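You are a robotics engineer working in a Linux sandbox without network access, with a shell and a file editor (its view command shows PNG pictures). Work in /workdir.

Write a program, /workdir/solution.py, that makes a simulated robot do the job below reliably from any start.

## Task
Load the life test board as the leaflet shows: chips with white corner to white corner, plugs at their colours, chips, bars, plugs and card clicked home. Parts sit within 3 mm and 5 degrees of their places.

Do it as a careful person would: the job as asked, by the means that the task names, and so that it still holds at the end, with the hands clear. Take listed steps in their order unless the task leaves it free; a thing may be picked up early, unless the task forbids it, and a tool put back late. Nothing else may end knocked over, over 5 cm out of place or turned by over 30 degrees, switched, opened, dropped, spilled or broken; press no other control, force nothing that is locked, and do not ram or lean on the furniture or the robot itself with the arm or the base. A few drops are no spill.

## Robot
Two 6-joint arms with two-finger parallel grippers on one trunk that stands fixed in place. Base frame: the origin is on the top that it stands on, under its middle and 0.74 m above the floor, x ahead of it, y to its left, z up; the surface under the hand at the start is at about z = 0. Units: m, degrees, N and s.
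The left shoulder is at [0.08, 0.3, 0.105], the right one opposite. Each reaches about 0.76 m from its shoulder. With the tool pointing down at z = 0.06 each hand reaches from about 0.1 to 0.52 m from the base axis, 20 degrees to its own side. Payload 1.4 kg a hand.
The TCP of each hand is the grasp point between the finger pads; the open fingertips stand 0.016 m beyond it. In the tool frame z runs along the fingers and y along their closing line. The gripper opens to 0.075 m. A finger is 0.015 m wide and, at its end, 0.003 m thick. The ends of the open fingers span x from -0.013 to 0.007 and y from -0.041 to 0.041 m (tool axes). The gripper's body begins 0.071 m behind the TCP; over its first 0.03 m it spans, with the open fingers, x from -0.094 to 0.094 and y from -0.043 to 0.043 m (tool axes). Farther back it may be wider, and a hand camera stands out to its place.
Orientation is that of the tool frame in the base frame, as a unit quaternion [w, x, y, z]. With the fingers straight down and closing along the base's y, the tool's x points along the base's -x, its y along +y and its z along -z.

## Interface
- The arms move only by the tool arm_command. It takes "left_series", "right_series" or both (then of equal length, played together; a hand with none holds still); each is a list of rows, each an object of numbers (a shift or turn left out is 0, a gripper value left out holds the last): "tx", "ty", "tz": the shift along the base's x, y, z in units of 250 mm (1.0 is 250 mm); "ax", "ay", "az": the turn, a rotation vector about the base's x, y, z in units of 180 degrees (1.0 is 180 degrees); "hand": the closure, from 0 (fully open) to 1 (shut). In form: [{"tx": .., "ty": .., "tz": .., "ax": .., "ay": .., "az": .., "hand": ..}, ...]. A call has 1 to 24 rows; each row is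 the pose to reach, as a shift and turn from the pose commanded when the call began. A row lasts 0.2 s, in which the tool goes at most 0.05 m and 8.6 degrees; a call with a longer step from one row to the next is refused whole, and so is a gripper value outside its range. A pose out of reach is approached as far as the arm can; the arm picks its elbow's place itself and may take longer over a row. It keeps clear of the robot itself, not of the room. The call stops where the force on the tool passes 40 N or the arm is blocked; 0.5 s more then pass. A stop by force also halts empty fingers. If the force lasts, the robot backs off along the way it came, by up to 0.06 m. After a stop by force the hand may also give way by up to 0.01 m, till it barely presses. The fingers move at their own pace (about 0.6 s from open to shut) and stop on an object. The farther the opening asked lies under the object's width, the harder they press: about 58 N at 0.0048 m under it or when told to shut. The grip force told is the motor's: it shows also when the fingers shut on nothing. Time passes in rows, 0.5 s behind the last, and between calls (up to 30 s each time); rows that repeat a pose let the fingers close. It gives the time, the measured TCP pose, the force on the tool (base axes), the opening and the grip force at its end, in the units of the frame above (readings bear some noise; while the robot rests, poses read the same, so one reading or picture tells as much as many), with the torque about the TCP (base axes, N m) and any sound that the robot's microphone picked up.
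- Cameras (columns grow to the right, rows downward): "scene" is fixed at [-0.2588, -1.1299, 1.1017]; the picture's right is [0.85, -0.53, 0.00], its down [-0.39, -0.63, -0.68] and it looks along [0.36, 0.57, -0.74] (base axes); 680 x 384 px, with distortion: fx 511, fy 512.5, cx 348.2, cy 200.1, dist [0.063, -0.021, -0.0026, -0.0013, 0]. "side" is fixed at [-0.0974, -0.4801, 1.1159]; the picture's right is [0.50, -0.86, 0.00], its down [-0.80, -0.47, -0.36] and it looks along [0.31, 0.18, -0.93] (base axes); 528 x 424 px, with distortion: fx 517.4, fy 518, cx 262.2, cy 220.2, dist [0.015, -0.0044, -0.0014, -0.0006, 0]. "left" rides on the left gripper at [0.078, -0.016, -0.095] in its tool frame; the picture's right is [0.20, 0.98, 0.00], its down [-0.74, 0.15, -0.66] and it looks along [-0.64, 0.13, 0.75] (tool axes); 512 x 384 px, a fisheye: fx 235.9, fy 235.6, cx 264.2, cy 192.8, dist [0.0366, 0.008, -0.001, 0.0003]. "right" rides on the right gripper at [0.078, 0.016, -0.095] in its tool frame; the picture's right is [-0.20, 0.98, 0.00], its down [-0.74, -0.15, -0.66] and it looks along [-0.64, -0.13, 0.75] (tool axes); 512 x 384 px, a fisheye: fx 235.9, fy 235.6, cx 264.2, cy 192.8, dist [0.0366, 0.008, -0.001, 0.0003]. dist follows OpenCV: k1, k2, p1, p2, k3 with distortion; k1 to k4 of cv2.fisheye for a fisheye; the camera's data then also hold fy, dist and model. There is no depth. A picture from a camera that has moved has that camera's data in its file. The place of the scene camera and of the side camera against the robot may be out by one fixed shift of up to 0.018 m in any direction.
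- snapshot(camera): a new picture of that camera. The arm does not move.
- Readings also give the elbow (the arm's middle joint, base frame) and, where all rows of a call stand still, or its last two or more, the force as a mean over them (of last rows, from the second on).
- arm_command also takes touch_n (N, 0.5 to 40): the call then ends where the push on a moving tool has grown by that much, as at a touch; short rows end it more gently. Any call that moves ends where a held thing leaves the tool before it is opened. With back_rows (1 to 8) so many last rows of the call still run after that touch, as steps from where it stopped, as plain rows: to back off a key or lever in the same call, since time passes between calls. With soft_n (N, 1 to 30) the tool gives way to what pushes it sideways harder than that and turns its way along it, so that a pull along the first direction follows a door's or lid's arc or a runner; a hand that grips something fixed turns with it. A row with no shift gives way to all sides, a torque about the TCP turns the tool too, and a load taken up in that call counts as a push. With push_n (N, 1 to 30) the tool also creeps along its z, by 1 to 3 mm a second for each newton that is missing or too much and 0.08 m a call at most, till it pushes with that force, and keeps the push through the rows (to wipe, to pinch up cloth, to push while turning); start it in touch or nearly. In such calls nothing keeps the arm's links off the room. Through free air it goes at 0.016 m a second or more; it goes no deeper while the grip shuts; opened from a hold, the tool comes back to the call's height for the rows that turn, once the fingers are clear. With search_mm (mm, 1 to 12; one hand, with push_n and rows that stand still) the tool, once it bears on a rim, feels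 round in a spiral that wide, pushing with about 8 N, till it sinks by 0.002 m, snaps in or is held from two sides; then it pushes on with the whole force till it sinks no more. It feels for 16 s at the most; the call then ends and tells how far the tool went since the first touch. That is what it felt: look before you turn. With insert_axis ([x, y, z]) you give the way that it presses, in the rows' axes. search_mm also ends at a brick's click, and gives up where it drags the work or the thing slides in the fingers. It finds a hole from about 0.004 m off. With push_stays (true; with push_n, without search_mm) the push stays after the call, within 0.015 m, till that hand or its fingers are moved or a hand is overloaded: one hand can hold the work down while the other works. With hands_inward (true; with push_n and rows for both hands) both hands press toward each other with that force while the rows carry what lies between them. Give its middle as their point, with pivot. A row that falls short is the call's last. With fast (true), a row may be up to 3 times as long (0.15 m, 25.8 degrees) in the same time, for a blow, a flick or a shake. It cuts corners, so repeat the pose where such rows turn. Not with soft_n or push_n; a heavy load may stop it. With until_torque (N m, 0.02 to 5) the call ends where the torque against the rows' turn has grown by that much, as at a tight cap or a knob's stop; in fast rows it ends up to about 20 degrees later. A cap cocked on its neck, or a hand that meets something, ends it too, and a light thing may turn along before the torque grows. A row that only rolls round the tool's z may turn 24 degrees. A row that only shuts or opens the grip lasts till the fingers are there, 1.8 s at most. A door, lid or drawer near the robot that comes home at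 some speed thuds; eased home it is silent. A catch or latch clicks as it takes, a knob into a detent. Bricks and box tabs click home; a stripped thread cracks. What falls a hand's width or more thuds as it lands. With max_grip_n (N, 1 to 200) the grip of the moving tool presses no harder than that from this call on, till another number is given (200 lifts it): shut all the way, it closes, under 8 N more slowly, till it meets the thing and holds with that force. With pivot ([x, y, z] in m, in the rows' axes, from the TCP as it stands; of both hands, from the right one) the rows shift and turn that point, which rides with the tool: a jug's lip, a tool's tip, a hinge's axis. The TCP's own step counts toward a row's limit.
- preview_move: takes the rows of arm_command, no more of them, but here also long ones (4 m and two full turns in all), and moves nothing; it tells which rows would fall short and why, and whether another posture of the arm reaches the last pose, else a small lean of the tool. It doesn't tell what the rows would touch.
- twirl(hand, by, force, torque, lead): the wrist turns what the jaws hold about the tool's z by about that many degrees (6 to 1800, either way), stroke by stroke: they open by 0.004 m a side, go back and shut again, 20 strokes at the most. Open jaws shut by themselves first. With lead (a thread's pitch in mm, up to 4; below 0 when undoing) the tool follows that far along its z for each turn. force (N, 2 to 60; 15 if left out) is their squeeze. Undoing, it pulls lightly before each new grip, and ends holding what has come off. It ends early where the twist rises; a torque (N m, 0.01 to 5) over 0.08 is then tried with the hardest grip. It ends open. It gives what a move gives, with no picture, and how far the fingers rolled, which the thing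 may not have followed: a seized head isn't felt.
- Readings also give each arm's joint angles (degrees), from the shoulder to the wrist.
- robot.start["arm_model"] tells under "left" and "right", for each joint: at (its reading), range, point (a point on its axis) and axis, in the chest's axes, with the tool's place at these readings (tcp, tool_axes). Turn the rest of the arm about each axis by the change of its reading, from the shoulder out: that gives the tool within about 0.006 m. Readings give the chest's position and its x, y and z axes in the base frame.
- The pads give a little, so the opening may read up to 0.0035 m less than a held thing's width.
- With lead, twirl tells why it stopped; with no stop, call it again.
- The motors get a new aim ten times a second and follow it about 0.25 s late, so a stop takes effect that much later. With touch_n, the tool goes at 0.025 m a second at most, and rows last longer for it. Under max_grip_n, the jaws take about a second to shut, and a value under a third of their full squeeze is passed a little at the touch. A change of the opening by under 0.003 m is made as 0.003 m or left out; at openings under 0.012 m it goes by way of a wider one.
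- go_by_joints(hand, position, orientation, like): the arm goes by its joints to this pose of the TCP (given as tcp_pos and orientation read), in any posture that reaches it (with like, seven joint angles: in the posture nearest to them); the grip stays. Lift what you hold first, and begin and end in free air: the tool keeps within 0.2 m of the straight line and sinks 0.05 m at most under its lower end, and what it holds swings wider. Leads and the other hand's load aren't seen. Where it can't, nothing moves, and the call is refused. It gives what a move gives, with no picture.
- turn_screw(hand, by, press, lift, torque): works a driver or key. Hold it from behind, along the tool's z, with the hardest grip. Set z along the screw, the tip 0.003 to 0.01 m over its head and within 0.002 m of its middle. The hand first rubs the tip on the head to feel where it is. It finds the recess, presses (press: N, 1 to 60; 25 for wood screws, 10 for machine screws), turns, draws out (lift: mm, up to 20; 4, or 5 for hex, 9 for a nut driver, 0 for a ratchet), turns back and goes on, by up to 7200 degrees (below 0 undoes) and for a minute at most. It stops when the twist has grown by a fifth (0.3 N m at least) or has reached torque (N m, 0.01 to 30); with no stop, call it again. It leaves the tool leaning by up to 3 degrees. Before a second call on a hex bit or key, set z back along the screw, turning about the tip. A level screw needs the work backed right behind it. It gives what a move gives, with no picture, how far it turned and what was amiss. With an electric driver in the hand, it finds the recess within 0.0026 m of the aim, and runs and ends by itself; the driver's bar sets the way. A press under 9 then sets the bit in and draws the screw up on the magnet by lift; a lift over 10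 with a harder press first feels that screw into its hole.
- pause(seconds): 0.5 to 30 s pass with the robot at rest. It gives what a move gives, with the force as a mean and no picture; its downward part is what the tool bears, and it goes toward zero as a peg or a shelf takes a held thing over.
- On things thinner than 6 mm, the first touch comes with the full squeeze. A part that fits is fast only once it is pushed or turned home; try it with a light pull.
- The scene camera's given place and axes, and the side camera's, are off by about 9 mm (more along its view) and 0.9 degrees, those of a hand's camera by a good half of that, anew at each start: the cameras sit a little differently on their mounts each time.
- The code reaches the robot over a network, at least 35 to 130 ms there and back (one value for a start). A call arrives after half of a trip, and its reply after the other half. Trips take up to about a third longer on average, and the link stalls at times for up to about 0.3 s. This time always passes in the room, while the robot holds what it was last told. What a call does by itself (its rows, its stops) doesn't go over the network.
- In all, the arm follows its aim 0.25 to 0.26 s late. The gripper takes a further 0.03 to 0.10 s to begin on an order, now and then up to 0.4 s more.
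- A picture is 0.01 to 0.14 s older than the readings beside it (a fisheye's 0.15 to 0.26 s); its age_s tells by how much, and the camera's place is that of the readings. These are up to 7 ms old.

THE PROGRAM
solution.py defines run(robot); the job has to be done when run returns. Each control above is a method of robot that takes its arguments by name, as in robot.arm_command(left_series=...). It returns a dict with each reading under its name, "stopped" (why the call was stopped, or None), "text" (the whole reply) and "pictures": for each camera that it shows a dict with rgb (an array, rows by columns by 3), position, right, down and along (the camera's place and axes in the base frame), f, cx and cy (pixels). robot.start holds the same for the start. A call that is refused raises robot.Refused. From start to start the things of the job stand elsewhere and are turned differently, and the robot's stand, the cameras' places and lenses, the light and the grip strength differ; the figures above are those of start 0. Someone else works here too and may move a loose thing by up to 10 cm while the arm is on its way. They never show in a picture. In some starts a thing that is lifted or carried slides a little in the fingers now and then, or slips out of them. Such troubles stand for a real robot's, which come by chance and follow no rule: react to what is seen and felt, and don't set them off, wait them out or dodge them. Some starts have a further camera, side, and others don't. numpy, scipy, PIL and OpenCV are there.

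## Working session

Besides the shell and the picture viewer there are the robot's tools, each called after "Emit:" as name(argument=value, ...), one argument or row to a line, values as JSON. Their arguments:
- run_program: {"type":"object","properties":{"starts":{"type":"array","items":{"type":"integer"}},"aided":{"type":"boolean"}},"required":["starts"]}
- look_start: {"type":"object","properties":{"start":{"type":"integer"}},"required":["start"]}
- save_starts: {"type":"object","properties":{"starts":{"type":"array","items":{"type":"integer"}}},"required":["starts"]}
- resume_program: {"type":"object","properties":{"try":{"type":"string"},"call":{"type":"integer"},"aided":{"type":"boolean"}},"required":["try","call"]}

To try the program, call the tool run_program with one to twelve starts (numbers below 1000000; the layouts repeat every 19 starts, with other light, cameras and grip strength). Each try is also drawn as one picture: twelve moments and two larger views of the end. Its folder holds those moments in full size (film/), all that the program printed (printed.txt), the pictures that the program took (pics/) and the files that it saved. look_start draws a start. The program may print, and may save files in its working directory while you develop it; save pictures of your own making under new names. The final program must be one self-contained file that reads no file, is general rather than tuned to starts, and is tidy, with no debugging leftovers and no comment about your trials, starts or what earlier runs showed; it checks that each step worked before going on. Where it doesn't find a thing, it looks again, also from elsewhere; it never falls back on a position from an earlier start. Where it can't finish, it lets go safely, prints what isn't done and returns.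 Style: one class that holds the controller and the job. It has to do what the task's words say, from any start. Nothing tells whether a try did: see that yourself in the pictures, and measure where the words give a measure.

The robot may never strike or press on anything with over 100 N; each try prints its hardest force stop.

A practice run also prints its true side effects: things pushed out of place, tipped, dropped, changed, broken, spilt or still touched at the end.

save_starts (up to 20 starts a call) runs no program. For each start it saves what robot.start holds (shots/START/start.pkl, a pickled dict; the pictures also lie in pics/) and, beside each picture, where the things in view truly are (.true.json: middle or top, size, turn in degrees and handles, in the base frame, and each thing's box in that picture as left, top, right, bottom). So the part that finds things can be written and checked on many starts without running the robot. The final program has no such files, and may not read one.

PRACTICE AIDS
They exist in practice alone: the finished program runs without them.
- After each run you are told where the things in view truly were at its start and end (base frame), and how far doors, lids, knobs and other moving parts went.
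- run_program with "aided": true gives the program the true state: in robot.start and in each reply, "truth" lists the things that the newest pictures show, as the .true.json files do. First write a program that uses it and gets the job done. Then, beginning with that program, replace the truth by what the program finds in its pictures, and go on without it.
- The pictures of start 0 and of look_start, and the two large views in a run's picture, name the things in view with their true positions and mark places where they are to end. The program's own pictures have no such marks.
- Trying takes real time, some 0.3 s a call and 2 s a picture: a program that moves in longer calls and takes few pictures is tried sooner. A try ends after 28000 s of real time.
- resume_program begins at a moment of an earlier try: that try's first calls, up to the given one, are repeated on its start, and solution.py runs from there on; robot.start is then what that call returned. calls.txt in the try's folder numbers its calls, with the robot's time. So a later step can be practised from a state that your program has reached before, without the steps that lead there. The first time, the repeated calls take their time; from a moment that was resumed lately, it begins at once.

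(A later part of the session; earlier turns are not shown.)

```bash
cd /workdir && ls && wc -l src/* && cat mk.sh && cat src/a_geom.py src/b_solid.py src/c_models.py
```

```text
__pycache__
bak
dev
mk.sh
mont.py
old
pics
pre.py
runs
shots
solution.py
src
start0
sum.py
tmp
tr.sh
truth.py
   89 src/a_geom.py
   96 src/b_solid.py
  148 src/c_models.py
  217 src/d_vision.py
  135 src/e_search.py
   92 src/f_arm.py
  185 src/g_map.py
  169 src/m_control.py
  187 src/n_see.py
   85 src/o_plan.py
  297 src/p_job.py
    2 src/z_run.py
 1702 total
#!/bin/bash
# mk.sh [dev file] [extra line]: builds solution.py
cd /workdir; cat src/[a-y]_*.py > solution.py
if [ -n "$1" ]; then cat "$1" >> solution.py; echo "$2" >> solution.py; else cat src/z_*.py >> solution.py; fi
python -m py_compile solution.py
"""Loads the life test board: chips, heat sinks, clamp bars, load plugs and the pattern card.

Every part and the board have a shape model whose edges are fitted to the hand cameras' pictures. A part is
picked, regripped on the table if need be, lined up with its seat in the picture, felt in and pressed home.
Poses are 4 x 4 matrices in metres, angles are degrees, and shapes are given in millimetres.
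"""
import re
from contextlib import suppress
from functools import lru_cache
from types import SimpleNamespace as Record

import cv2
import numpy as np
from scipy.optimize import least_squares, linear_sum_assignment
from scipy.sparse.csgraph import dijkstra
from scipy.spatial import ConvexHull
from scipy.spatial.transform import Rotation

MM = 0.001
DEG = np.pi / 180


# ---------------------------------------------------------------- poses, singly or in stacks

def pose(rotation=np.eye(3), position=(0, 0, 0)):
    m = np.zeros(np.broadcast_shapes(np.shape(rotation)[:-2], np.shape(position)[:-1]) + (4, 4))
    m[..., :3, :3], m[..., :3, 3], m[..., 3, 3] = rotation, position, 1
    return m


def shift(x=0.0, y=0.0, z=0.0):
    return pose(position=np.stack(np.broadcast_arrays(x, y, z), -1))


def turn(axis, degrees):
    i, j = {"x": (1, 2), "y": (2, 0), "z": (0, 1)}[axis]
    angle = np.asarray(degrees) * DEG
    m = np.tile(np.eye(4), angle.shape + (1, 1))
    m[..., i, i] = m[..., j, j] = np.cos(angle)
    m[..., j, i], m[..., i, j] = np.sin(angle), -np.sin(angle)
    return m


def inverse(m):
    back = np.swapaxes(m[..., :3, :3], -1, -2)
    return pose(back, -(back @ m[..., :3, 3:])[..., 0])


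def apply(m, points):
    """Points moved by a pose, or by each pose of a stack."""
    moved = np.asarray(points) @ np.swapaxes(m[..., :3, :3], -1, -2)
    return moved + (m[..., None, :3, 3] if np.ndim(points) > 1 else m[..., :3, 3])


def unit(v):
    return v / (np.linalg.norm(v, axis=-1, keepdims=True) + 1e-12)


def from_twist(twist):
    """A pose from a shift and a rotation vector."""
    twist = np.array(twist, float)
    return pose(Rotation.from_rotvec(twist[..., 3:]).as_matrix(), twist[..., :3])


def to_twist(m):
    return np.concatenate([m[..., :3, 3], Rotation.from_matrix(m[..., :3, :3]).as_rotvec()], -1)


def between(first, second, shares):
    """Poses on the straight way from the first to the second."""
    return first @ from_twist(np.multiply.outer(shares, to_twist(inverse(first) @ second)))


def apart(first, second):
    """The distance and the angle between two poses."""
    twist = to_twist(inverse(first) @ second)
    return np.linalg.norm(twist[..., :3], axis=-1), np.linalg.norm(twist[..., 3:], axis=-1) / DEG


def spread(millimetres, degrees):
    """Standard deviations of a twist."""
    return np.r_[np.broadcast_to(millimetres, 3) * MM, np.broadcast_to(degrees, 3) * DEG]


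def combinations(*ranges):
    """One array for each range, which together run through all their combinations."""
    return [values.ravel() for values in np.meshgrid(*ranges, indexing="ij")]


# ---------------------------------------------------------------- shapes made of convex solids

def loft(first, second, paint):
    """The solid between two outlines with as many corners each."""
    first, second = np.array(first) * MM, np.array(second) * MM
    corners = np.r_[first, second]
    edges = list(zip(second, np.roll(second, -1, 0)))
    if np.abs(second - first).max() > 0.2 * MM:
        edges += list(zip(first, np.roll(first, -1, 0))) + list(zip(first, second))
    rim = np.vstack([np.linspace(a, b, 5) for a, b in edges])
    return Record(planes=np.unique(ConvexHull(corners).equations.round(8), axis=0), paint=paint, corners=corners,
                  edges=edges, rim=rim)


def prism(outline, bottom, top, paint):
    return loft(*([(x, y, z) for x, y in outline] for z in (bottom, top)), paint)


def box(x, y, width, depth, bottom, top, paint):
    outline = np.array([[-1, -1], [1, -1], [1, 1], [-1, 1]]) * (width / 2, depth / 2) + (x, y)
    return prism(outline, bottom, top, paint)


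def disc(x, y, diameter, bottom, top, paint, sides=8):
    angles = (np.arange(sides) + 0.5) * 2 * np.pi / sides
    radius = diameter / (1 + np.cos(np.pi / sides))
    return prism(np.c_[x + radius * np.cos(angles), y + radius * np.sin(angles)], bottom, top, paint)


def corner_mark(x, y, size, height):
    return prism([[x, y], [x + size, y], [x, y + size]], height, height + 0.05, "white")


def walls(x, y, outer, inner, bottom, top, paint):
    """Four walls round a pocket."""
    thick = (np.array(outer) - inner) / 2
    away = (np.array(outer) + inner) / 4
    return [solid for s in (-1, 1) for solid in (
        box(x + s * away[0], y, thick[0], inner[1], bottom, top, paint),
        box(x, y + s * away[1], outer[0], thick[1], bottom, top, paint))]


def shape(solids, spacing):
    """Solids joined for ray casting, with points every `spacing` millimetres along their edges."""
    points, tangents, owners = [np.zeros((0, 3))], [np.zeros((0, 3))], []
    for index, solid in enumerate(solids):
        for a, b in solid.edges if solid.paint != "hidden" else ():
            count = max(1, int(np.linalg.norm(b - a) / MM / spacing + 0.37))
            points.append(a + np.outer((np.arange(count) + 0.5) / count, b - a))
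            tangents.append(np.tile(unit(b - a), (count, 1)))
            owners += [index] * count
    centres = np.array([(s.corners.min(0) + s.corners.max(0)) / 2 for s in solids])
    corners = np.vstack([s.corners for s in solids])
    return Record(solids=solids, points=np.vstack(points), tangents=np.vstack(tangents), owners=np.array(owners),
                  centres=centres, corners=corners, middle=(corners.min(0) + corners.max(0)) / 2,
                  radii=np.array([np.linalg.norm(s.corners - c, axis=1).max() for s, c in zip(solids, centres)]))


def skin(solids, spacing):
    """Points about `spacing` millimetres apart over the faces of solids."""
    points = []
    for solid in solids:
        for a, b, c in solid.corners[ConvexHull(solid.corners).simplices]:
            count = int(max(np.linalg.norm(e) for e in (a - b, b - c, c - a)) / MM / spacing * 2) + 1
            u, v = (k / count for k in combinations(range(count + 1), range(count + 1)))
            points.append((a + np.outer(u, b - a) + np.outer(v, c - a))[u + v < 1.001])
    corners = np.vstack([solid.corners for solid in solids])
    points = np.vstack(points)
    first = np.unique(np.round(points / MM / spacing), axis=0, return_index=True)[1]
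    return np.r_[np.unique(corners, axis=0), points[first]]


def cast(scene, rays):
    """What rays from the camera meet first. `scene` lists (shape, pose in the camera's frame)."""
    count = len(rays)
    hit = Record(depth=np.full(count, np.inf), item=np.full(count, -1), solid=np.full(count, -1),
                 paint=np.full(count, -1), normal=np.zeros((count, 3)))
    for item, (body, place) in enumerate(scene):
        origin, local = -place[:3, 3] @ place[:3, :3], rays @ place[:3, :3]
        towards = body.centres - origin
        near = (towards ** 2).sum(1) - np.maximum(local @ towards.T, 0) ** 2 < body.radii ** 2
        for index in np.flatnonzero(near.any(0)):
            solid, chosen = body.solids[index], np.flatnonzero(near[:, index])
            slope = local[chosen] @ solid.planes[:, :3].T
            slope[np.abs(slope) < 1e-12] = 1e-12
            reach = -(solid.planes[:, :3] @ origin + solid.planes[:, 3]) / slope
            entering = np.where(slope < 0, reach, -np.inf)
            depth = entering.max(1)
            met = (depth > 0) & (depth < np.where(slope > 0, reach, np.inf).min(1)) & (depth < hit.depth[chosen])
            chosen = chosen[met]
            hit.depth[chosen], hit.item[chosen], hit.solid[chosen] = depth[met], item, index
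            hit.paint[chosen] = PAINT_CODES[solid.paint]
            hit.normal[chosen] = solid.planes[entering[met].argmax(1), :3] @ place[:3, :3].T
    return hit


# ---------------------------------------------------------------- what the things look like

GAMMA = 2.0
# Each paint's tones (see `tone`) lie near a line from its lit to its shaded look. The last triple is the line's width.
PAINTS = {
    "table": [(0.05, 0, 0), (-0.5, 0, 0.02), (0.1, 0.022, 0.04)],
    "green": [(-0.25, -0.28, -0.15), (-0.85, -0.6, 0.15), (-1.7, -0.5, 0.3), (0.15, 0.09, 0.08)],
    "metal": [(0.06, -0.12, -0.28), (-0.8, -0.03, -0.04), (0.1, 0.022, 0.035)],
    "brown": [(-0.5, 0.2, 0.09), (-1.55, 0.15, 0.4), (0.1, 0.055, 0.07)],
    "blue": [(-0.38, -0.58, -0.82), (-1.3, -0.6, -0.62), (0.15, 0.13, 0.11)],
    "dark": [(-0.92, -0.08, -0.18), (-1.9, -0.1, 0.13), (0.12, 0.05, 0.07)],
    "white": [(0.42, -0.085, -0.21), (-0.5, -0.033, -0.1), (0.09, 0.018, 0.035)],
    "red": [(-0.47, 0.9, -0.11), (-1.35, 0.8, 0.22), (0.12, 0.1, 0.07)],
    "yellow": [(-0.08, 0.1, 0.85), (-0.95, 0.17, 1.2), (0.12, 0.035, 0.18)],
    "orange": [(-0.22, 0.51, 0.5), (-1.15, 0.58, 0.9), (0.1, 0.055, 0.13)],
    "purple": [(-0.33, 0.07, -0.31), (-1.2, 0.05, -0.15), (0.1, 0.035, 0.06)],
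    "paper": [(0.1, -0.07, -0.17), (-0.3, -0.05, -0.12), (0.1, 0.022, 0.04)],
}
PAINT_CODES = {name: code for code, name in enumerate(["hidden", "any", *PAINTS], -2)}

PCB = 17.6                      # the circuit board's face over the table
STATIONS = (-80, 0, 80)         # along the board
SOCKET_Y, PLUG_Y, LABEL_Y, SLOT_X, POST_Y, POST_TOP = 16, -51, -66, 134, 35, PCB + 55


def board_shape():
    solids = [box(0, 0, 318, 158, 0, PCB - 1.8, "metal"), box(0, 0, 308, 148, PCB - 1.8, PCB, "green")]
    for x in STATIONS:
        solids += walls(x, SOCKET_Y, (51.6, 51.6), (35.2, 35.2), PCB, PCB + 9, "brown")
        solids += walls(x, PLUG_Y, (27.6, 15.8), (21.2, 9.2), PCB, PCB + 8, "dark")
        solids += [box(x, SOCKET_Y, 35.2, 35.2, PCB, PCB + 4.5, "brown"),
                   corner_mark(x - 25.8, SOCKET_Y - 25.8, 9.7, PCB + 9), corner_mark(x - 34, SOCKET_Y - 34, 15, PCB),
                   box(x, LABEL_Y, 30, 8, PCB, PCB + 0.05, "any")]
        solids += [disc(x, SOCKET_Y + y, 5.5, PCB, POST_TOP, "hidden") for y in (-POST_Y, POST_Y)]
    return shape(solids + walls(SLOT_X, SOCKET_Y, (13.6, 79.6), (3.2, 61.2), PCB, PCB + 10, "blue"), 3)


def finger_solids(sign, opening):
    """One finger in the tool's frame. Each section: z, back edge, gap, thickness at the front and at the back."""
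    sections = [(16, -5.2, 0, 3, 3), (-11.2, -28.5, 0.6, 7.6, 4), (-49.3, -63, 3.4, 23.4, 8), (-60, -90, 3.4, 23.4, 8)]
    rings = [[(x, sign * (opening / 2 + y), z) for x, y in ((7.1, gap), (7.1, front), (edge, back), (edge, gap))]
             for z, edge, gap, front, back in sections]
    return [loft(upper, lower, paint) for lower, upper, paint in zip(rings, rings[1:], ("dark", "dark", "hidden"))]


@lru_cache(maxsize=None)
def hand_shape(opening):
    """The gripper as its own camera sees it, at an opening in millimetres."""
    return shape(finger_solids(1, opening) + finger_solids(-1, opening) + [box(-42, 0, 100, 130, -130, -60, "hidden")], 2)


def grips(frame, width, depths, slides=(0,), tilt=56, flush=False):
    """Poses of the tool that close along a frame's y, with the fingertips one of `depths` beyond its origin.

    If `flush`, the lower corner of leaning fingertips goes no deeper than that.
    """
    back, pitch, depth, slide = combinations((0, 180), [p for p in np.arange(-16, 17) * 6.9 if abs(p) < tilt], depths, slides)
    lift = flush * 5.5 * np.abs(np.sin(pitch * DEG))
    tools = frame @ shift(slide * MM, 0, lift * MM) @ turn("z", back) @ turn("y", 180 - pitch) @ shift(-MM, 0, (depth - 16) * MM)
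    return tools, np.full(len(tools), width), 0.15 * (max(depths) - depth) + np.abs(slide) / 30 + lift / 2


def across(height):
    return shift(z=height * MM) @ turn("z", 90)


def part_kind(name, paint, solids, rests, seats, ways_to_grip, mouth, dip=5, entry=0, looks=1.0, clicks=True, posts=False,
              leans=(0,)):
    """A kind of part: the paint it is known by, the ways it rests, its seats on the board and the ways to grip it.

    Its guides, a pocket or `posts`, take it `mouth` over its seat. It is tried there by aiming `dip` lower, and the
    fingers let it go down but for `entry`. A part with rounded edges `looks` a little smaller than it is.
    Where room is short it may go in at one of the `leans` about its x.
    """
    tools, widths, prices = (np.concatenate(values) for values in zip(*ways_to_grip))
    shown = [loft(*np.split(solid.corners / MM * looks, 2), solid.paint) for solid in solids]
    return Record(name=name, paint=paint, shape=shape(shown, 1.5), skin=np.float32(skin(solids, 8)), rests=rests,
                  seats=[shift(x * MM, y * MM, (PCB + z) * MM) for x, y, z in seats], clicks=clicks, posts=posts,
                  mouth=mouth * MM, dip=dip * MM, entry=entry * MM, twins=turn("z", [0] if name == "chip" else [0, 180]),
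                  leans=np.array(leans), grips=tools, widths=widths, prices=prices)


def resting(lift, axis="x", degrees=0, middle=0):
    """A part's pose on a flat top: turned about a point `middle` over its foot, which comes to lie at `lift`."""
    return shift(z=lift * MM) @ turn(axis, degrees) @ shift(z=-middle * MM)


def post_holes(diameter, height):
    return [disc(0, y, diameter, height, height + 0.05, "any", 12) for y in (-POST_Y, POST_Y)]


def plug_kind(colour):
    return part_kind(colour + " plug", colour, [box(0, 0, 20, 8, 0, 8, "dark"), box(0, 0, 26, 14, 8, 28, colour)],
                     [resting(7, "x", 90, 18), resting(0), resting(4)], [(x, PLUG_Y, 0) for x in STATIONS],
                     [grips(across(21), 26, (0.5, 4, 8), tilt=112), grips(shift(z=21 * MM), 14, (0.5, 4, 8)),
                      *(grips(shift(z=14 * MM) @ turn("x", side), 28, (4,)) for side in (-90, 90))],
                     mouth=8, dip=8, looks=0.98, leans=(0, 6, -6))


BOARD = board_shape()
LEAFLET = shape([loft(*([(x, y + dy, z) for x, dy in ((-210, 0), (210, 0), (210, 3), (-210, 3))]
                        for y, z in ((-96, 0), (93, 265))), "paper")], 6)
CHIP = part_kind("chip", "yellow", [box(0, 0, 34, 34, 0, 4.5, "hidden"), box(0, 0, 40, 40, 4.5, 8, "purple"),
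                                    box(0, 0, 24, 24, 8, 9, "yellow"), corner_mark(-20, -20, 10.3, 8)],
                 [resting(12), resting(0)], [(x, SOCKET_Y, 5.5) for x in STATIONS],
                 [grips(frame, 40, (2,), tilt=36, flush=True) for frame in (across(6), shift(z=6 * MM))],
                 mouth=3.5, entry=2.7, looks=0.992)
SINK = part_kind("heat sink", "blue", [box(0, 0, 44, 86, 0, 5, "blue"), *post_holes(6.8, 5),
                                       *(box(x, 0, 2, 52, 5, 26, "blue") for x in range(-21, 22, 6))],
                 [resting(0)], [(x, SOCKET_Y, 14.5) for x in STATIONS],
                 [grips(across(16), 44, (8, -3), (0, -11, 11, -20, 20))], mouth=40.5, clicks=False, posts=True)
BAR = part_kind("clamp bar", "orange", [box(0, 0, 16, 86, 0, 11, "orange"), *post_holes(6.6, 11)],
                [resting(0)], [(x, SOCKET_Y, 40) for x in STATIONS],
                [grips(across(7), 16, (4, 1.5), (0, -14, 14, -26, 26))], mouth=15, posts=True)
PLUGS = [plug_kind(colour) for colour in ("white", "yellow", "red")]
CARD = part_kind("pattern card", "white", [box(0, 0, 2, 60, 0, 43, "green"), box(0, 0, 12, 44, 44, 56, "white"),
                                           box(0, 0, 9, 38, 19, 34.5, "dark"), box(0, 0, 2.2, 54, 0, 9, "any")],
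                 [resting(4)], [(SLOT_X, SOCKET_Y, 0)], [grips(shift(z=50 * MM), 44, (2,), tilt=36, flush=True)], mouth=10, dip=8)
KINDS = [CHIP, SINK, BAR, *PLUGS, CARD]


def leaning(degrees):
    """A plug's pose when it leans sideways, with the lower edge of its foot at the level of an upright one's."""
    return shift(z=4 * MM * np.abs(np.sin(degrees * DEG))) @ turn("x", degrees)


def hold_on(part):
    """The tool's pose in the frame of the seat that a held part is meant for."""
    return part.lean @ part.grip


def middle_of(part):
    return apply(part.place, part.kind.shape.middle)


def foot_height(kind, offset):
    """How high a part's foot stands over its seat: its middle, or its highest corner if it leans."""
    corners = kind.shape.corners
    return max(offset[2, 3], apply(offset, corners[corners[:, 2] == 0])[:, 2].max() - 0.7 * MM)


def levelled(kind, resting_place, seen):
    """A resting pose, slid and turned on its level to where a part is seen."""
    change = seen @ inverse(resting_place)
    middle, goal = apply(resting_place, kind.shape.middle), apply(seen, kind.shape.middle)
    return shift(*goal[:2]) @ turn("z", np.arctan2(change[1, 0], change[0, 0]) / DEG) @ shift(*-middle[:2]) @ resting_place
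```

```bash
cd /workdir && cat src/d_vision.py src/e_search.py
```

```text
# ---------------------------------------------------------------- pictures

def project(view, points):
    """Pixels of points given in the camera's frame."""
    x, y, z = points[..., 0], points[..., 1], points[..., 2]
    k = view.dist
    if view.fisheye:
        radius = np.hypot(x, y) + 1e-12
        angle = np.arctan2(radius, z)
        a2 = angle * angle
        scale = angle * (1 + a2 * (k[0] + a2 * (k[1] + a2 * (k[2] + a2 * k[3])))) / radius
        x, y = x * scale, y * scale
    else:
        x, y = x / np.maximum(z, 1e-3), y / np.maximum(z, 1e-3)
        r2 = np.minimum(x * x + y * y, 2.0)
        scale = 1 + r2 * (k[0] + r2 * (k[1] + r2 * k[4]))
        x, y = (x * scale + 2 * k[2] * x * y + k[3] * (r2 + 2 * x * x),
                y * scale + 2 * k[3] * x * y + k[2] * (r2 + 2 * y * y))
    return np.stack([x, y], -1) * view.focal + view.centre


def rays_of(view, pixels):
    """Unit rays in the camera's frame through pixels."""
    aim = flat = (np.asarray(pixels, float) - view.centre) / view.focal
    for _ in range(7):
        if view.fisheye:
            angle = np.linalg.norm(flat, axis=-1, keepdims=True)
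            rays = np.concatenate([unit(flat) * np.sin(angle), np.cos(angle)], -1)
        else:
            rays = unit(np.concatenate([flat, np.ones_like(flat[..., :1])], -1))
        flat = flat + 0.9 * (aim - (project(view, rays) - view.centre) / view.focal)
    return rays


def sample(image, pixels, method=cv2.INTER_LINEAR):
    """Values of an image at pixels in an array of any shape; nothing outside it. Bytes count from 0 to 1."""
    flat = pixels.reshape(-1, 2).astype(np.float32)
    padded = np.r_[flat, np.zeros((1024 - len(flat) % 1024, 2), np.float32)].reshape(-1, 1024, 2)
    values = cv2.remap(image, padded, None, method) / np.float32(255 if image.dtype == np.uint8 else 1)
    return values.reshape(-1, *image.shape[2:])[:len(flat)].reshape(*pixels.shape[:-1], *image.shape[2:])


def tone(rgb, table):
    """Brightness, red against green and green against blue, all relative to the table's colour."""
    r, g, b = np.moveaxis(np.log(rgb / table + 0.06) - np.log(1.06), -1, 0)
    return np.stack([(r + g + b) / 3, r - g, g - b], -1)


def make_view(picture, place):
    """A picture ready for use, taken by a camera at `place`: each pixel has a share of each paint."""
    rgb = picture["rgb"].astype(np.float32)
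    view = Record(place=place, focal=np.array([picture["f"], picture.get("fy", picture["f"])]),
                  centre=np.array([picture["cx"], picture["cy"]]), fisheye=picture.get("model") == "fisheye",
                  dist=np.array(picture.get("dist", np.zeros(5))), blockers=[])
    grid = np.stack(np.meshgrid(np.arange(rgb.shape[1]), np.arange(rgb.shape[0])), -1)
    view.usable = np.ones(rgb.shape[:2], np.float32)
    if view.fisheye:
        view.usable[np.linalg.norm(grid - view.centre, axis=-1) > 250] = 0
    view.usable[:2] = view.usable[-2:] = view.usable[:, :2] = view.usable[:, -2:] = 0
    smooth = cv2.GaussianBlur(rgb, (0, 0), 0.6)
    view.table = table_colour(view, smooth[::4, ::4], grid[::4, ::4])
    view.light = (rgb / np.float32(view.table[1])) ** GAMMA
    tones = tone(smooth, view.table).astype(np.float32)
    likeness = np.array([paint_likeness(tones, *np.float32(line)) for line in PAINTS.values()])
    view.shares = np.uint8(255.5 * (likeness / (likeness.max(0) + np.float32(0.005))) ** 2)
    view.bright = tones[..., 0] > 0.15
    return view


def paint_likeness(tones, *line):
    """Up to 1 for tones on a paint's line, which is twice as wide at its shaded end."""
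    *line, width = line
    least = np.inf
    for first, second in zip(line, line[1:]):
        way, offset = (second - first) / width, (tones - first) / width
        along = offset @ way
        share = np.clip(along / (way @ way), 0, 1)
        gap = np.einsum("...i,...i", offset, offset) - share * (2 * along - share * (way @ way))
        least = np.minimum(least, gap / (1 + share) ** 2)
    return (1 + least / 6) ** np.float32(-4)


def table_colour(view, rgb, pixels):
    """The commonest tan among the pixels that look at the work area."""
    rays = rays_of(view, pixels) @ view.place[:3, :3].T
    spots = view.place[:3, 3] - rays * (view.place[2, 3] / np.minimum(rays[..., 2:], -1e-3))
    tan = (np.abs(tone(rgb, np.array([1.14, 1, 0.65]) * rgb[..., 1:2] + 1e-3)[..., 1:]) < (0.12, 0.2)).all(-1)
    tan &= rgb[..., 1] > 55
    near = tan & (np.abs(spots[..., 0] - 0.25) < 0.25) & (np.abs(spots[..., 1]) < 0.7)
    colours = rgb[near if near.sum() > 100 else tan if tan.any() else ~tan]
    colour = np.median(colours, 0)
    for _ in range(3):
        close = (np.abs(tone(colours, colour)) < (0.2, 0.05, 0.08)).all(-1)
        colour = np.median(colours[close], 0) if close.any() else colour
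    return colour


def open_share(view, paints):
    """Each pixel's share of some paints, where the fingers aren't in the way."""
    return view.shares[[PAINT_CODES[paint] for paint in paints]].sum(0, np.float32) * view.open / 255


def share_of(view, paints, pixels):
    """For each row of pixels, the share of that row's paint."""
    shares = np.zeros(pixels.shape[:-1], np.float32)
    for paint in np.unique(paints[paints >= 0]):
        shares[paints == paint] = sample(view.shares[paint], pixels[paints == paint])
    return shares


def visible_edges(view, body, place, others, clear=2.0):
    """The edge points of a shape that show as a lone step in the picture, with the paint on each side."""
    points = apply(place, body.points)
    pixels = project(view, points)
    along = project(view, points + 1e-4 * body.tangents @ place[:3, :3].T) - pixels
    chosen = np.flatnonzero((sample(view.usable, pixels) > 0.99) & (np.linalg.norm(along, axis=1) > 0.01))
    across = unit(along[chosen])[:, ::-1] * (1, -1)
    probes = pixels[chosen, None] + across[:, None] * np.array([-clear, -0.25, 0.25, clear])[:, None]
    hit = cast([(body, place)] + others + view.blockers, rays_of(view, probes.reshape(-1, 2)))
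    depth, item, solid, paint = (v.reshape(-1, 4) for v in (hit.depth, hit.item, hit.solid, hit.paint))
    normal = hit.normal.reshape(-1, 4, 3)
    alike = (paint[:, 1:] == paint[:, :-1]) & (np.abs(normal[:, 1:] - normal[:, :-1]).sum(-1) < 0.3)
    distance = np.linalg.norm(points[chosen], axis=1)
    own = (item[:, 1:3] == 0) & (solid[:, 1:3] == body.owners[chosen, None])
    good = (own & (np.abs(depth[:, 1:3] - distance[:, None]) < 0.015 * distance[:, None])).any(1)
    good &= (depth[:, 1:3].min(1) > 0.985 * distance) & (paint != -2).all(1) & ~alike[:, 1]
    return Record(index=chosen[good], paints=paint[good][:, 1:3], lone=(alike[:, 0] & alike[:, 2])[good])


def find_edges(view, pixels, across, edges, reach):
    """How far each edge lies from its pixel along `across`, and how clearly it shows there."""
    steps = np.arange(-reach - 2.5, reach + 2.6, 0.5)
    line = pixels[:, None] + across[:, None] * steps[:, None]
    offsets = steps[5:-5]

    def sides(profile):
        means = (profile[:, :-3] + profile[:, 1:-2] + profile[:, 2:-1] + profile[:, 3:]) / 4
        return means[:, :len(offsets)], means[:, -len(offsets):]

    if reach > 2:
        first = sides(share_of(view, edges.paints[:, 0], line))
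        second = sides(share_of(view, edges.paints[:, 1], line))
        known = np.maximum((edges.paints >= 0).sum(1, keepdims=True), 1)
        score = (first[0] - first[1] + second[1] - second[0]) / known
        best = (score * np.exp(-0.5 * (offsets / reach) ** 2)).argmax(1)
        return offsets[best], np.clip(score[np.arange(len(best)), best] - 0.15, 0, 0.5) * 2
    along = across[:, None, ::-1] * (1, -1)
    profile = sum(sample(view.light, line + k * along, cv2.INTER_CUBIC) for k in (-1, 0, 1)) / 3
    slope = profile[:, 6:-4] - profile[:, 4:-6] + profile[:, 7:-3] - profile[:, 3:-7]
    strength = np.linalg.norm(slope, axis=-1)
    best = (strength[:, 1:-1] * np.exp(-0.125 * (offsets[1:-1] / reach) ** 2)).argmax(1) + 1
    before, peak, after = (strength[np.arange(len(best)), best + k] for k in (-1, 0, 1))
    found = offsets[best] + 0.25 * (after - before) / np.maximum(2 * peak - before - after, 1e-6)
    clear = (peak >= before) & (peak >= after) & edges.lone
    level = np.linalg.norm(profile[np.arange(len(best)), best + 5], axis=-1) + 0.01
    return np.where(clear, found, 0), clear * np.clip((peak / level ** (1 - 1 / GAMMA) / GAMMA - 0.06) / 0.25, 0, 1)


def fit(view, body, place, sigma, others=(), reaches=(8, 6, 4, 3, 2, 2, 1.5), prior=None):
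    """The pose in the camera's frame that lays a shape's edges on the picture's.

    It starts at `place` and is drawn towards `prior`, of which `sigma` is the spread in the shape's axes.
    """
    prior = place if prior is None else prior
    edges, result = None, Record(place=place, matched=0.0, count=0, information=np.zeros((6, 6)))
    for step, reach in enumerate(reaches):
        if step % 2 == 0 or edges is None:
            edges = visible_edges(view, body, place, list(others))
        if len(edges.index) < 8:
            return result
        local, tangents = body.points[edges.index], body.tangents[edges.index]
        pixels = project(view, apply(place, local))
        moved = np.stack([project(view, apply(place, local + 1e-5 * e)) - pixels for e in np.eye(3)], -1) / 1e-5
        across = unit(np.einsum("nij,nj->ni", moved, tangents))[:, ::-1] * (1, -1)
        offsets, weights = find_edges(view, pixels, across, edges, reach)
        slope = np.einsum("ni,nij->nj", across, moved)
        jacobian = np.c_[slope, np.cross(local, slope)]
        gap, twist = to_twist(inverse(place) @ prior), np.zeros(6)
        noise = 0.5 if reach <= 2 else 0.35 * reach
        for scale in (3, 2, 1.4, 1, 1):
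            errors = offsets - jacobian @ twist
            robust = weights / (1 + (errors / (scale * noise)) ** 2) ** 2 / noise ** 2
            information = jacobian.T @ (jacobian * robust[:, None])
            twist = np.linalg.solve(information + np.diag(sigma ** -2.0),
                                    jacobian.T @ (robust * offsets) + gap / sigma ** 2)
        place = place @ from_twist(twist)
        agree = (np.abs(errors) < 0.8) & (weights > 0.1)
        telling = edges.lone & (edges.paints[:, 0] != edges.paints[:, 1])
        result = Record(place=place, matched=agree[telling].mean() if telling.any() else 0.0, count=agree.sum(),
                        information=information, edges=edges, pixels=pixels + across * offsets[:, None],
                        across=across, weights=weights, errors=errors)
    return result


def surface_spots(view, body, place, others=(), limit=400):
    """Points on the seen faces of a shape with their paints, and points just outside its outline."""
    pixels = project(view, apply(place, body.corners))
    low, high = pixels.min(0), pixels.max(0)
    rim = 0.12 * np.sqrt((high - low).prod()) + 1
    step = np.sqrt((high - low + 2 * rim).prod() / (2 * limit))
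    grid = np.stack(np.meshgrid(*(np.arange(a - rim, b + rim, step) for a, b in zip(low, high))), -1)
    rays = rays_of(view, grid.reshape(-1, 2))
    hit = cast([(body, place)] + list(others), rays)
    inside = (hit.item == 0) & (hit.paint >= 0)
    size = 2 * int(round(rim / step)) + 1
    around = cv2.dilate(inside.reshape(grid.shape[:2]).astype(np.uint8), np.ones((size, size), np.uint8))
    outside = (around.ravel() > 0) & (hit.item < 0)
    back = inverse(place)
    return Record(points=apply(back, rays[inside] * hit.depth[inside, None]), paints=hit.paint[inside],
                  outside=apply(back, rays[outside] * np.linalg.norm(apply(place, body.corners.mean(0)))))


def camera_place(picture):
    axes = np.c_[picture["right"], picture["down"], picture["along"]]
    return pose(Rotation.from_matrix(axes).as_matrix(), picture["position"])


# ---------------------------------------------------------------- finding things

SURE, DOUBTFUL = 0.6, 0.42          # scores of a part's fit
NEIGHBOURS = np.array([[0, 0], [2, 0], [-2, 0], [0, 2], [0, -2]])


def outline_mask(view, scene, margin=0):
    """The pixels that shapes cover. `scene` lists (shape, pose in the camera's frame)."""
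    mask = np.zeros(view.usable.shape, np.uint8)
    for body, place in scene:
        for solid in body.solids:
            pixels = np.clip(project(view, apply(place, solid.rim)), -2000, 2000)
            cv2.fillConvexPoly(mask, cv2.convexHull(pixels.round().astype(np.int32)), 1)
    return cv2.dilate(mask, np.ones((2 * margin + 1,) * 2, np.uint8)) > 0


def ground_points(view, pixels, height):
    """Where the rays through pixels meet a level."""
    rays = rays_of(view, pixels) @ view.place[:3, :3].T
    return view.place[:3, 3] + rays * (height - view.place[2, 3]) / np.minimum(rays[..., 2:], -1e-3)


def paint_evidence(view, spots, places, alone=0.0):
    """For poses in the camera's frame: up to 1 if the picture shows the paints there, below 0 if it doesn't.

    `alone` is the weight of having only the table, a dark holder or the bare board round it.
    """
    if len(spots.paints) < 5 or len(spots.outside) < 5:
        return np.zeros(places.shape[:-2])

    def mean_share(paint, pixels):
        return sample(view.shares[paint], pixels) * sample(view.open, pixels)

    counts, score = np.bincount(spots.paints), 0
    for paint in np.flatnonzero(counts):
        pixels = project(view, apply(places, spots.points[spots.paints == paint]))
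        evidence = mean_share(paint, pixels) - 0.5 * mean_share(PAINT_CODES["table"], pixels)
        score = score + evidence.mean(-1) * np.sqrt(counts[paint]) / np.sqrt(counts).sum()
    pixels = project(view, apply(places, spots.outside))
    score = score - mean_share(counts.argmax(), pixels).mean(-1)
    if alone:
        plain = np.max([sample(view.shares[PAINT_CODES[name]], pixels) for name in ("table", "dark", "green")], axis=0)
        score = score - alone * (1 - plain).mean(-1)
    return score


def table_places():
    x, y, yaw = combinations(np.arange(-0.15, 0.8, 0.04), np.arange(-0.8, 0.8, 0.04), np.arange(0, 360, 15))
    return shift(x, y) @ turn("z", yaw)


def places_round(places, distance, degrees):
    x, y, yaw = combinations(*[np.linspace(-1, 1, 5)] * 3)
    return (places[..., None, :, :] @ shift(distance * x, distance * y) @ turn("z", degrees * yaw)).reshape(-1, 4, 4)


@lru_cache(maxsize=None)
def face_spots(name, count):
    """Spots on the face of the board or the leaflet."""
    body, slope = {"board": (BOARD, 0), "leaflet": (LEAFLET, 54.5)}[name]
    lens = Record(focal=np.ones(2) * 500, centre=np.zeros(2), dist=np.zeros(5), fisheye=False)
    return surface_spots(lens, body, inverse(shift(*body.middle) @ turn("x", slope + 180) @ shift(z=-2)), limit=count)


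def find_large(views, name, places):
    """The place near one of those given where pictures show the board or the leaflet, and how clearly."""
    for count, keep, step in ((40, 20, 1), (150, 6, 0.3), (400, 1, 0)):
        scores = sum(paint_evidence(view, face_spots(name, count), np.float32(inverse(view.place) @ places))
                     for view in views)
        places = places_round(places[np.argsort(-scores)[:keep]], 0.025 * step, 8 * step)
    return places[0], scores.max()


def blobs(view, kind):
    """Where patches of a kind's paint lie that have about its size."""
    mask = (view.shares[PAINT_CODES[kind.paint]] > 127) & (view.open > 0) & (view.bright | (kind.paint != "white"))
    count, _, stats, middles = cv2.connectedComponentsWithStats(cv2.morphologyEx(np.uint8(mask), cv2.MORPH_CLOSE, None))
    painted = np.vstack([solid.corners for solid in kind.shape.solids if solid.paint == kind.paint])
    sizes, middle = np.sort(np.ptp(painted, axis=0)), painted.mean(0)
    for index in range(1, count):
        spot = ground_points(view, middles[index], apply(kind.rests[0], middle)[2])
        distance = np.linalg.norm(spot - view.place[:3, 3])
        area = stats[index, cv2.CC_STAT_AREA] * (distance / view.focal[0]) ** 2
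        if stats[index, cv2.CC_STAT_AREA] > 12 and 0.2 < area / sizes[1:].prod() < 2.5:
            yield Record(pixel=middles[index], middle=middle, spot=spot, distance=distance)


def find_part(view, kind, blob, rests):
    """The best pose of a resting part on a patch of its paint, in the base frame, and how well it fits."""
    x, y = (0.004 + blob.distance * 0.005) * np.array(combinations(*[np.linspace(-1, 1, 5)] * 2))
    back, fits = inverse(view.place), []
    for rest in rests:
        guesses = []
        for yaw in range(0, 180 if abs(rest[2, 2]) > 0.9 and len(kind.twins) > 1 else 360, 18):
            middle = apply(turn("z", yaw) @ rest, blob.middle)
            places = shift(x, y) @ shift(*ground_points(view, blob.pixel, middle[2]) - middle) @ turn("z", yaw) @ rest
            spots = surface_spots(view, kind.shape, back @ places[len(x) // 2], view.blockers, 150)
            scores = paint_evidence(view, spots, back @ places, 0.5)
            guesses.append((scores.max(), places[scores.argmax()]))
        guesses.sort(key=lambda guess: -guess[0])
        for score, place in guesses[:4]:
            if score > max(0.2, guesses[0][0] - 0.12):
                fits.append(fit_resting(view, kind, rest, place))
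                fits[-1].score -= 0.06 * (rest is not rests[0])
    return max(fits, key=lambda found: found.score, default=None)


def fit_resting(view, kind, rest, place, reaches=(5, 4, 3, 2, 2, 1.5)):
    """Refines the pose of a part that rests on a level top."""
    upright = np.abs(place[2, :3]) > 0.7
    back = inverse(view.place)
    found = fit(view, kind.shape, back @ place, spread(np.where(upright, 1.5, 8), np.where(upright, 12, 1)), (), reaches)
    spots = surface_spots(view, kind.shape, found.place, view.blockers, 600)
    found.score = float(paint_evidence(view, spots, found.place, 0.5) + found.matched) / 2
    found.seen = view.place @ found.place
    found.place = levelled(kind, rest, found.seen)
    return found


def refit(view, part, place):
    """The best fit of a resting part near where it is thought to be, for a camera that may be higher or lower than told."""
    kind, back, middle = part.kind, inverse(view.place), shift(*apply(place, part.kind.shape.middle))
    heights = np.array([0, -4, 4, -8, 8])[:, None]
    places = shift(z=heights * MM) @ places_round(middle, 0.008, 10) @ inverse(middle) @ place
    scores = paint_evidence(view, surface_spots(view, kind.shape, back @ place, view.blockers, 300), back @ places)
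    best = np.unravel_index((scores - 0.008 * np.abs(heights)).argmax(), scores.shape)
    return fit_resting(view, kind, part.place, places[best], (7, 5, 4, 3, 2, 2, 1.5))


def in_plain_sight(view, part):
    """Whether a picture from near by has a clear view of where a part is thought to be."""
    points = apply(inverse(view.place) @ part.place, part.kind.skin)
    return np.linalg.norm(points[0]) < 0.3 and sample(view.open, project(view, points)).mean() > 0.6
```

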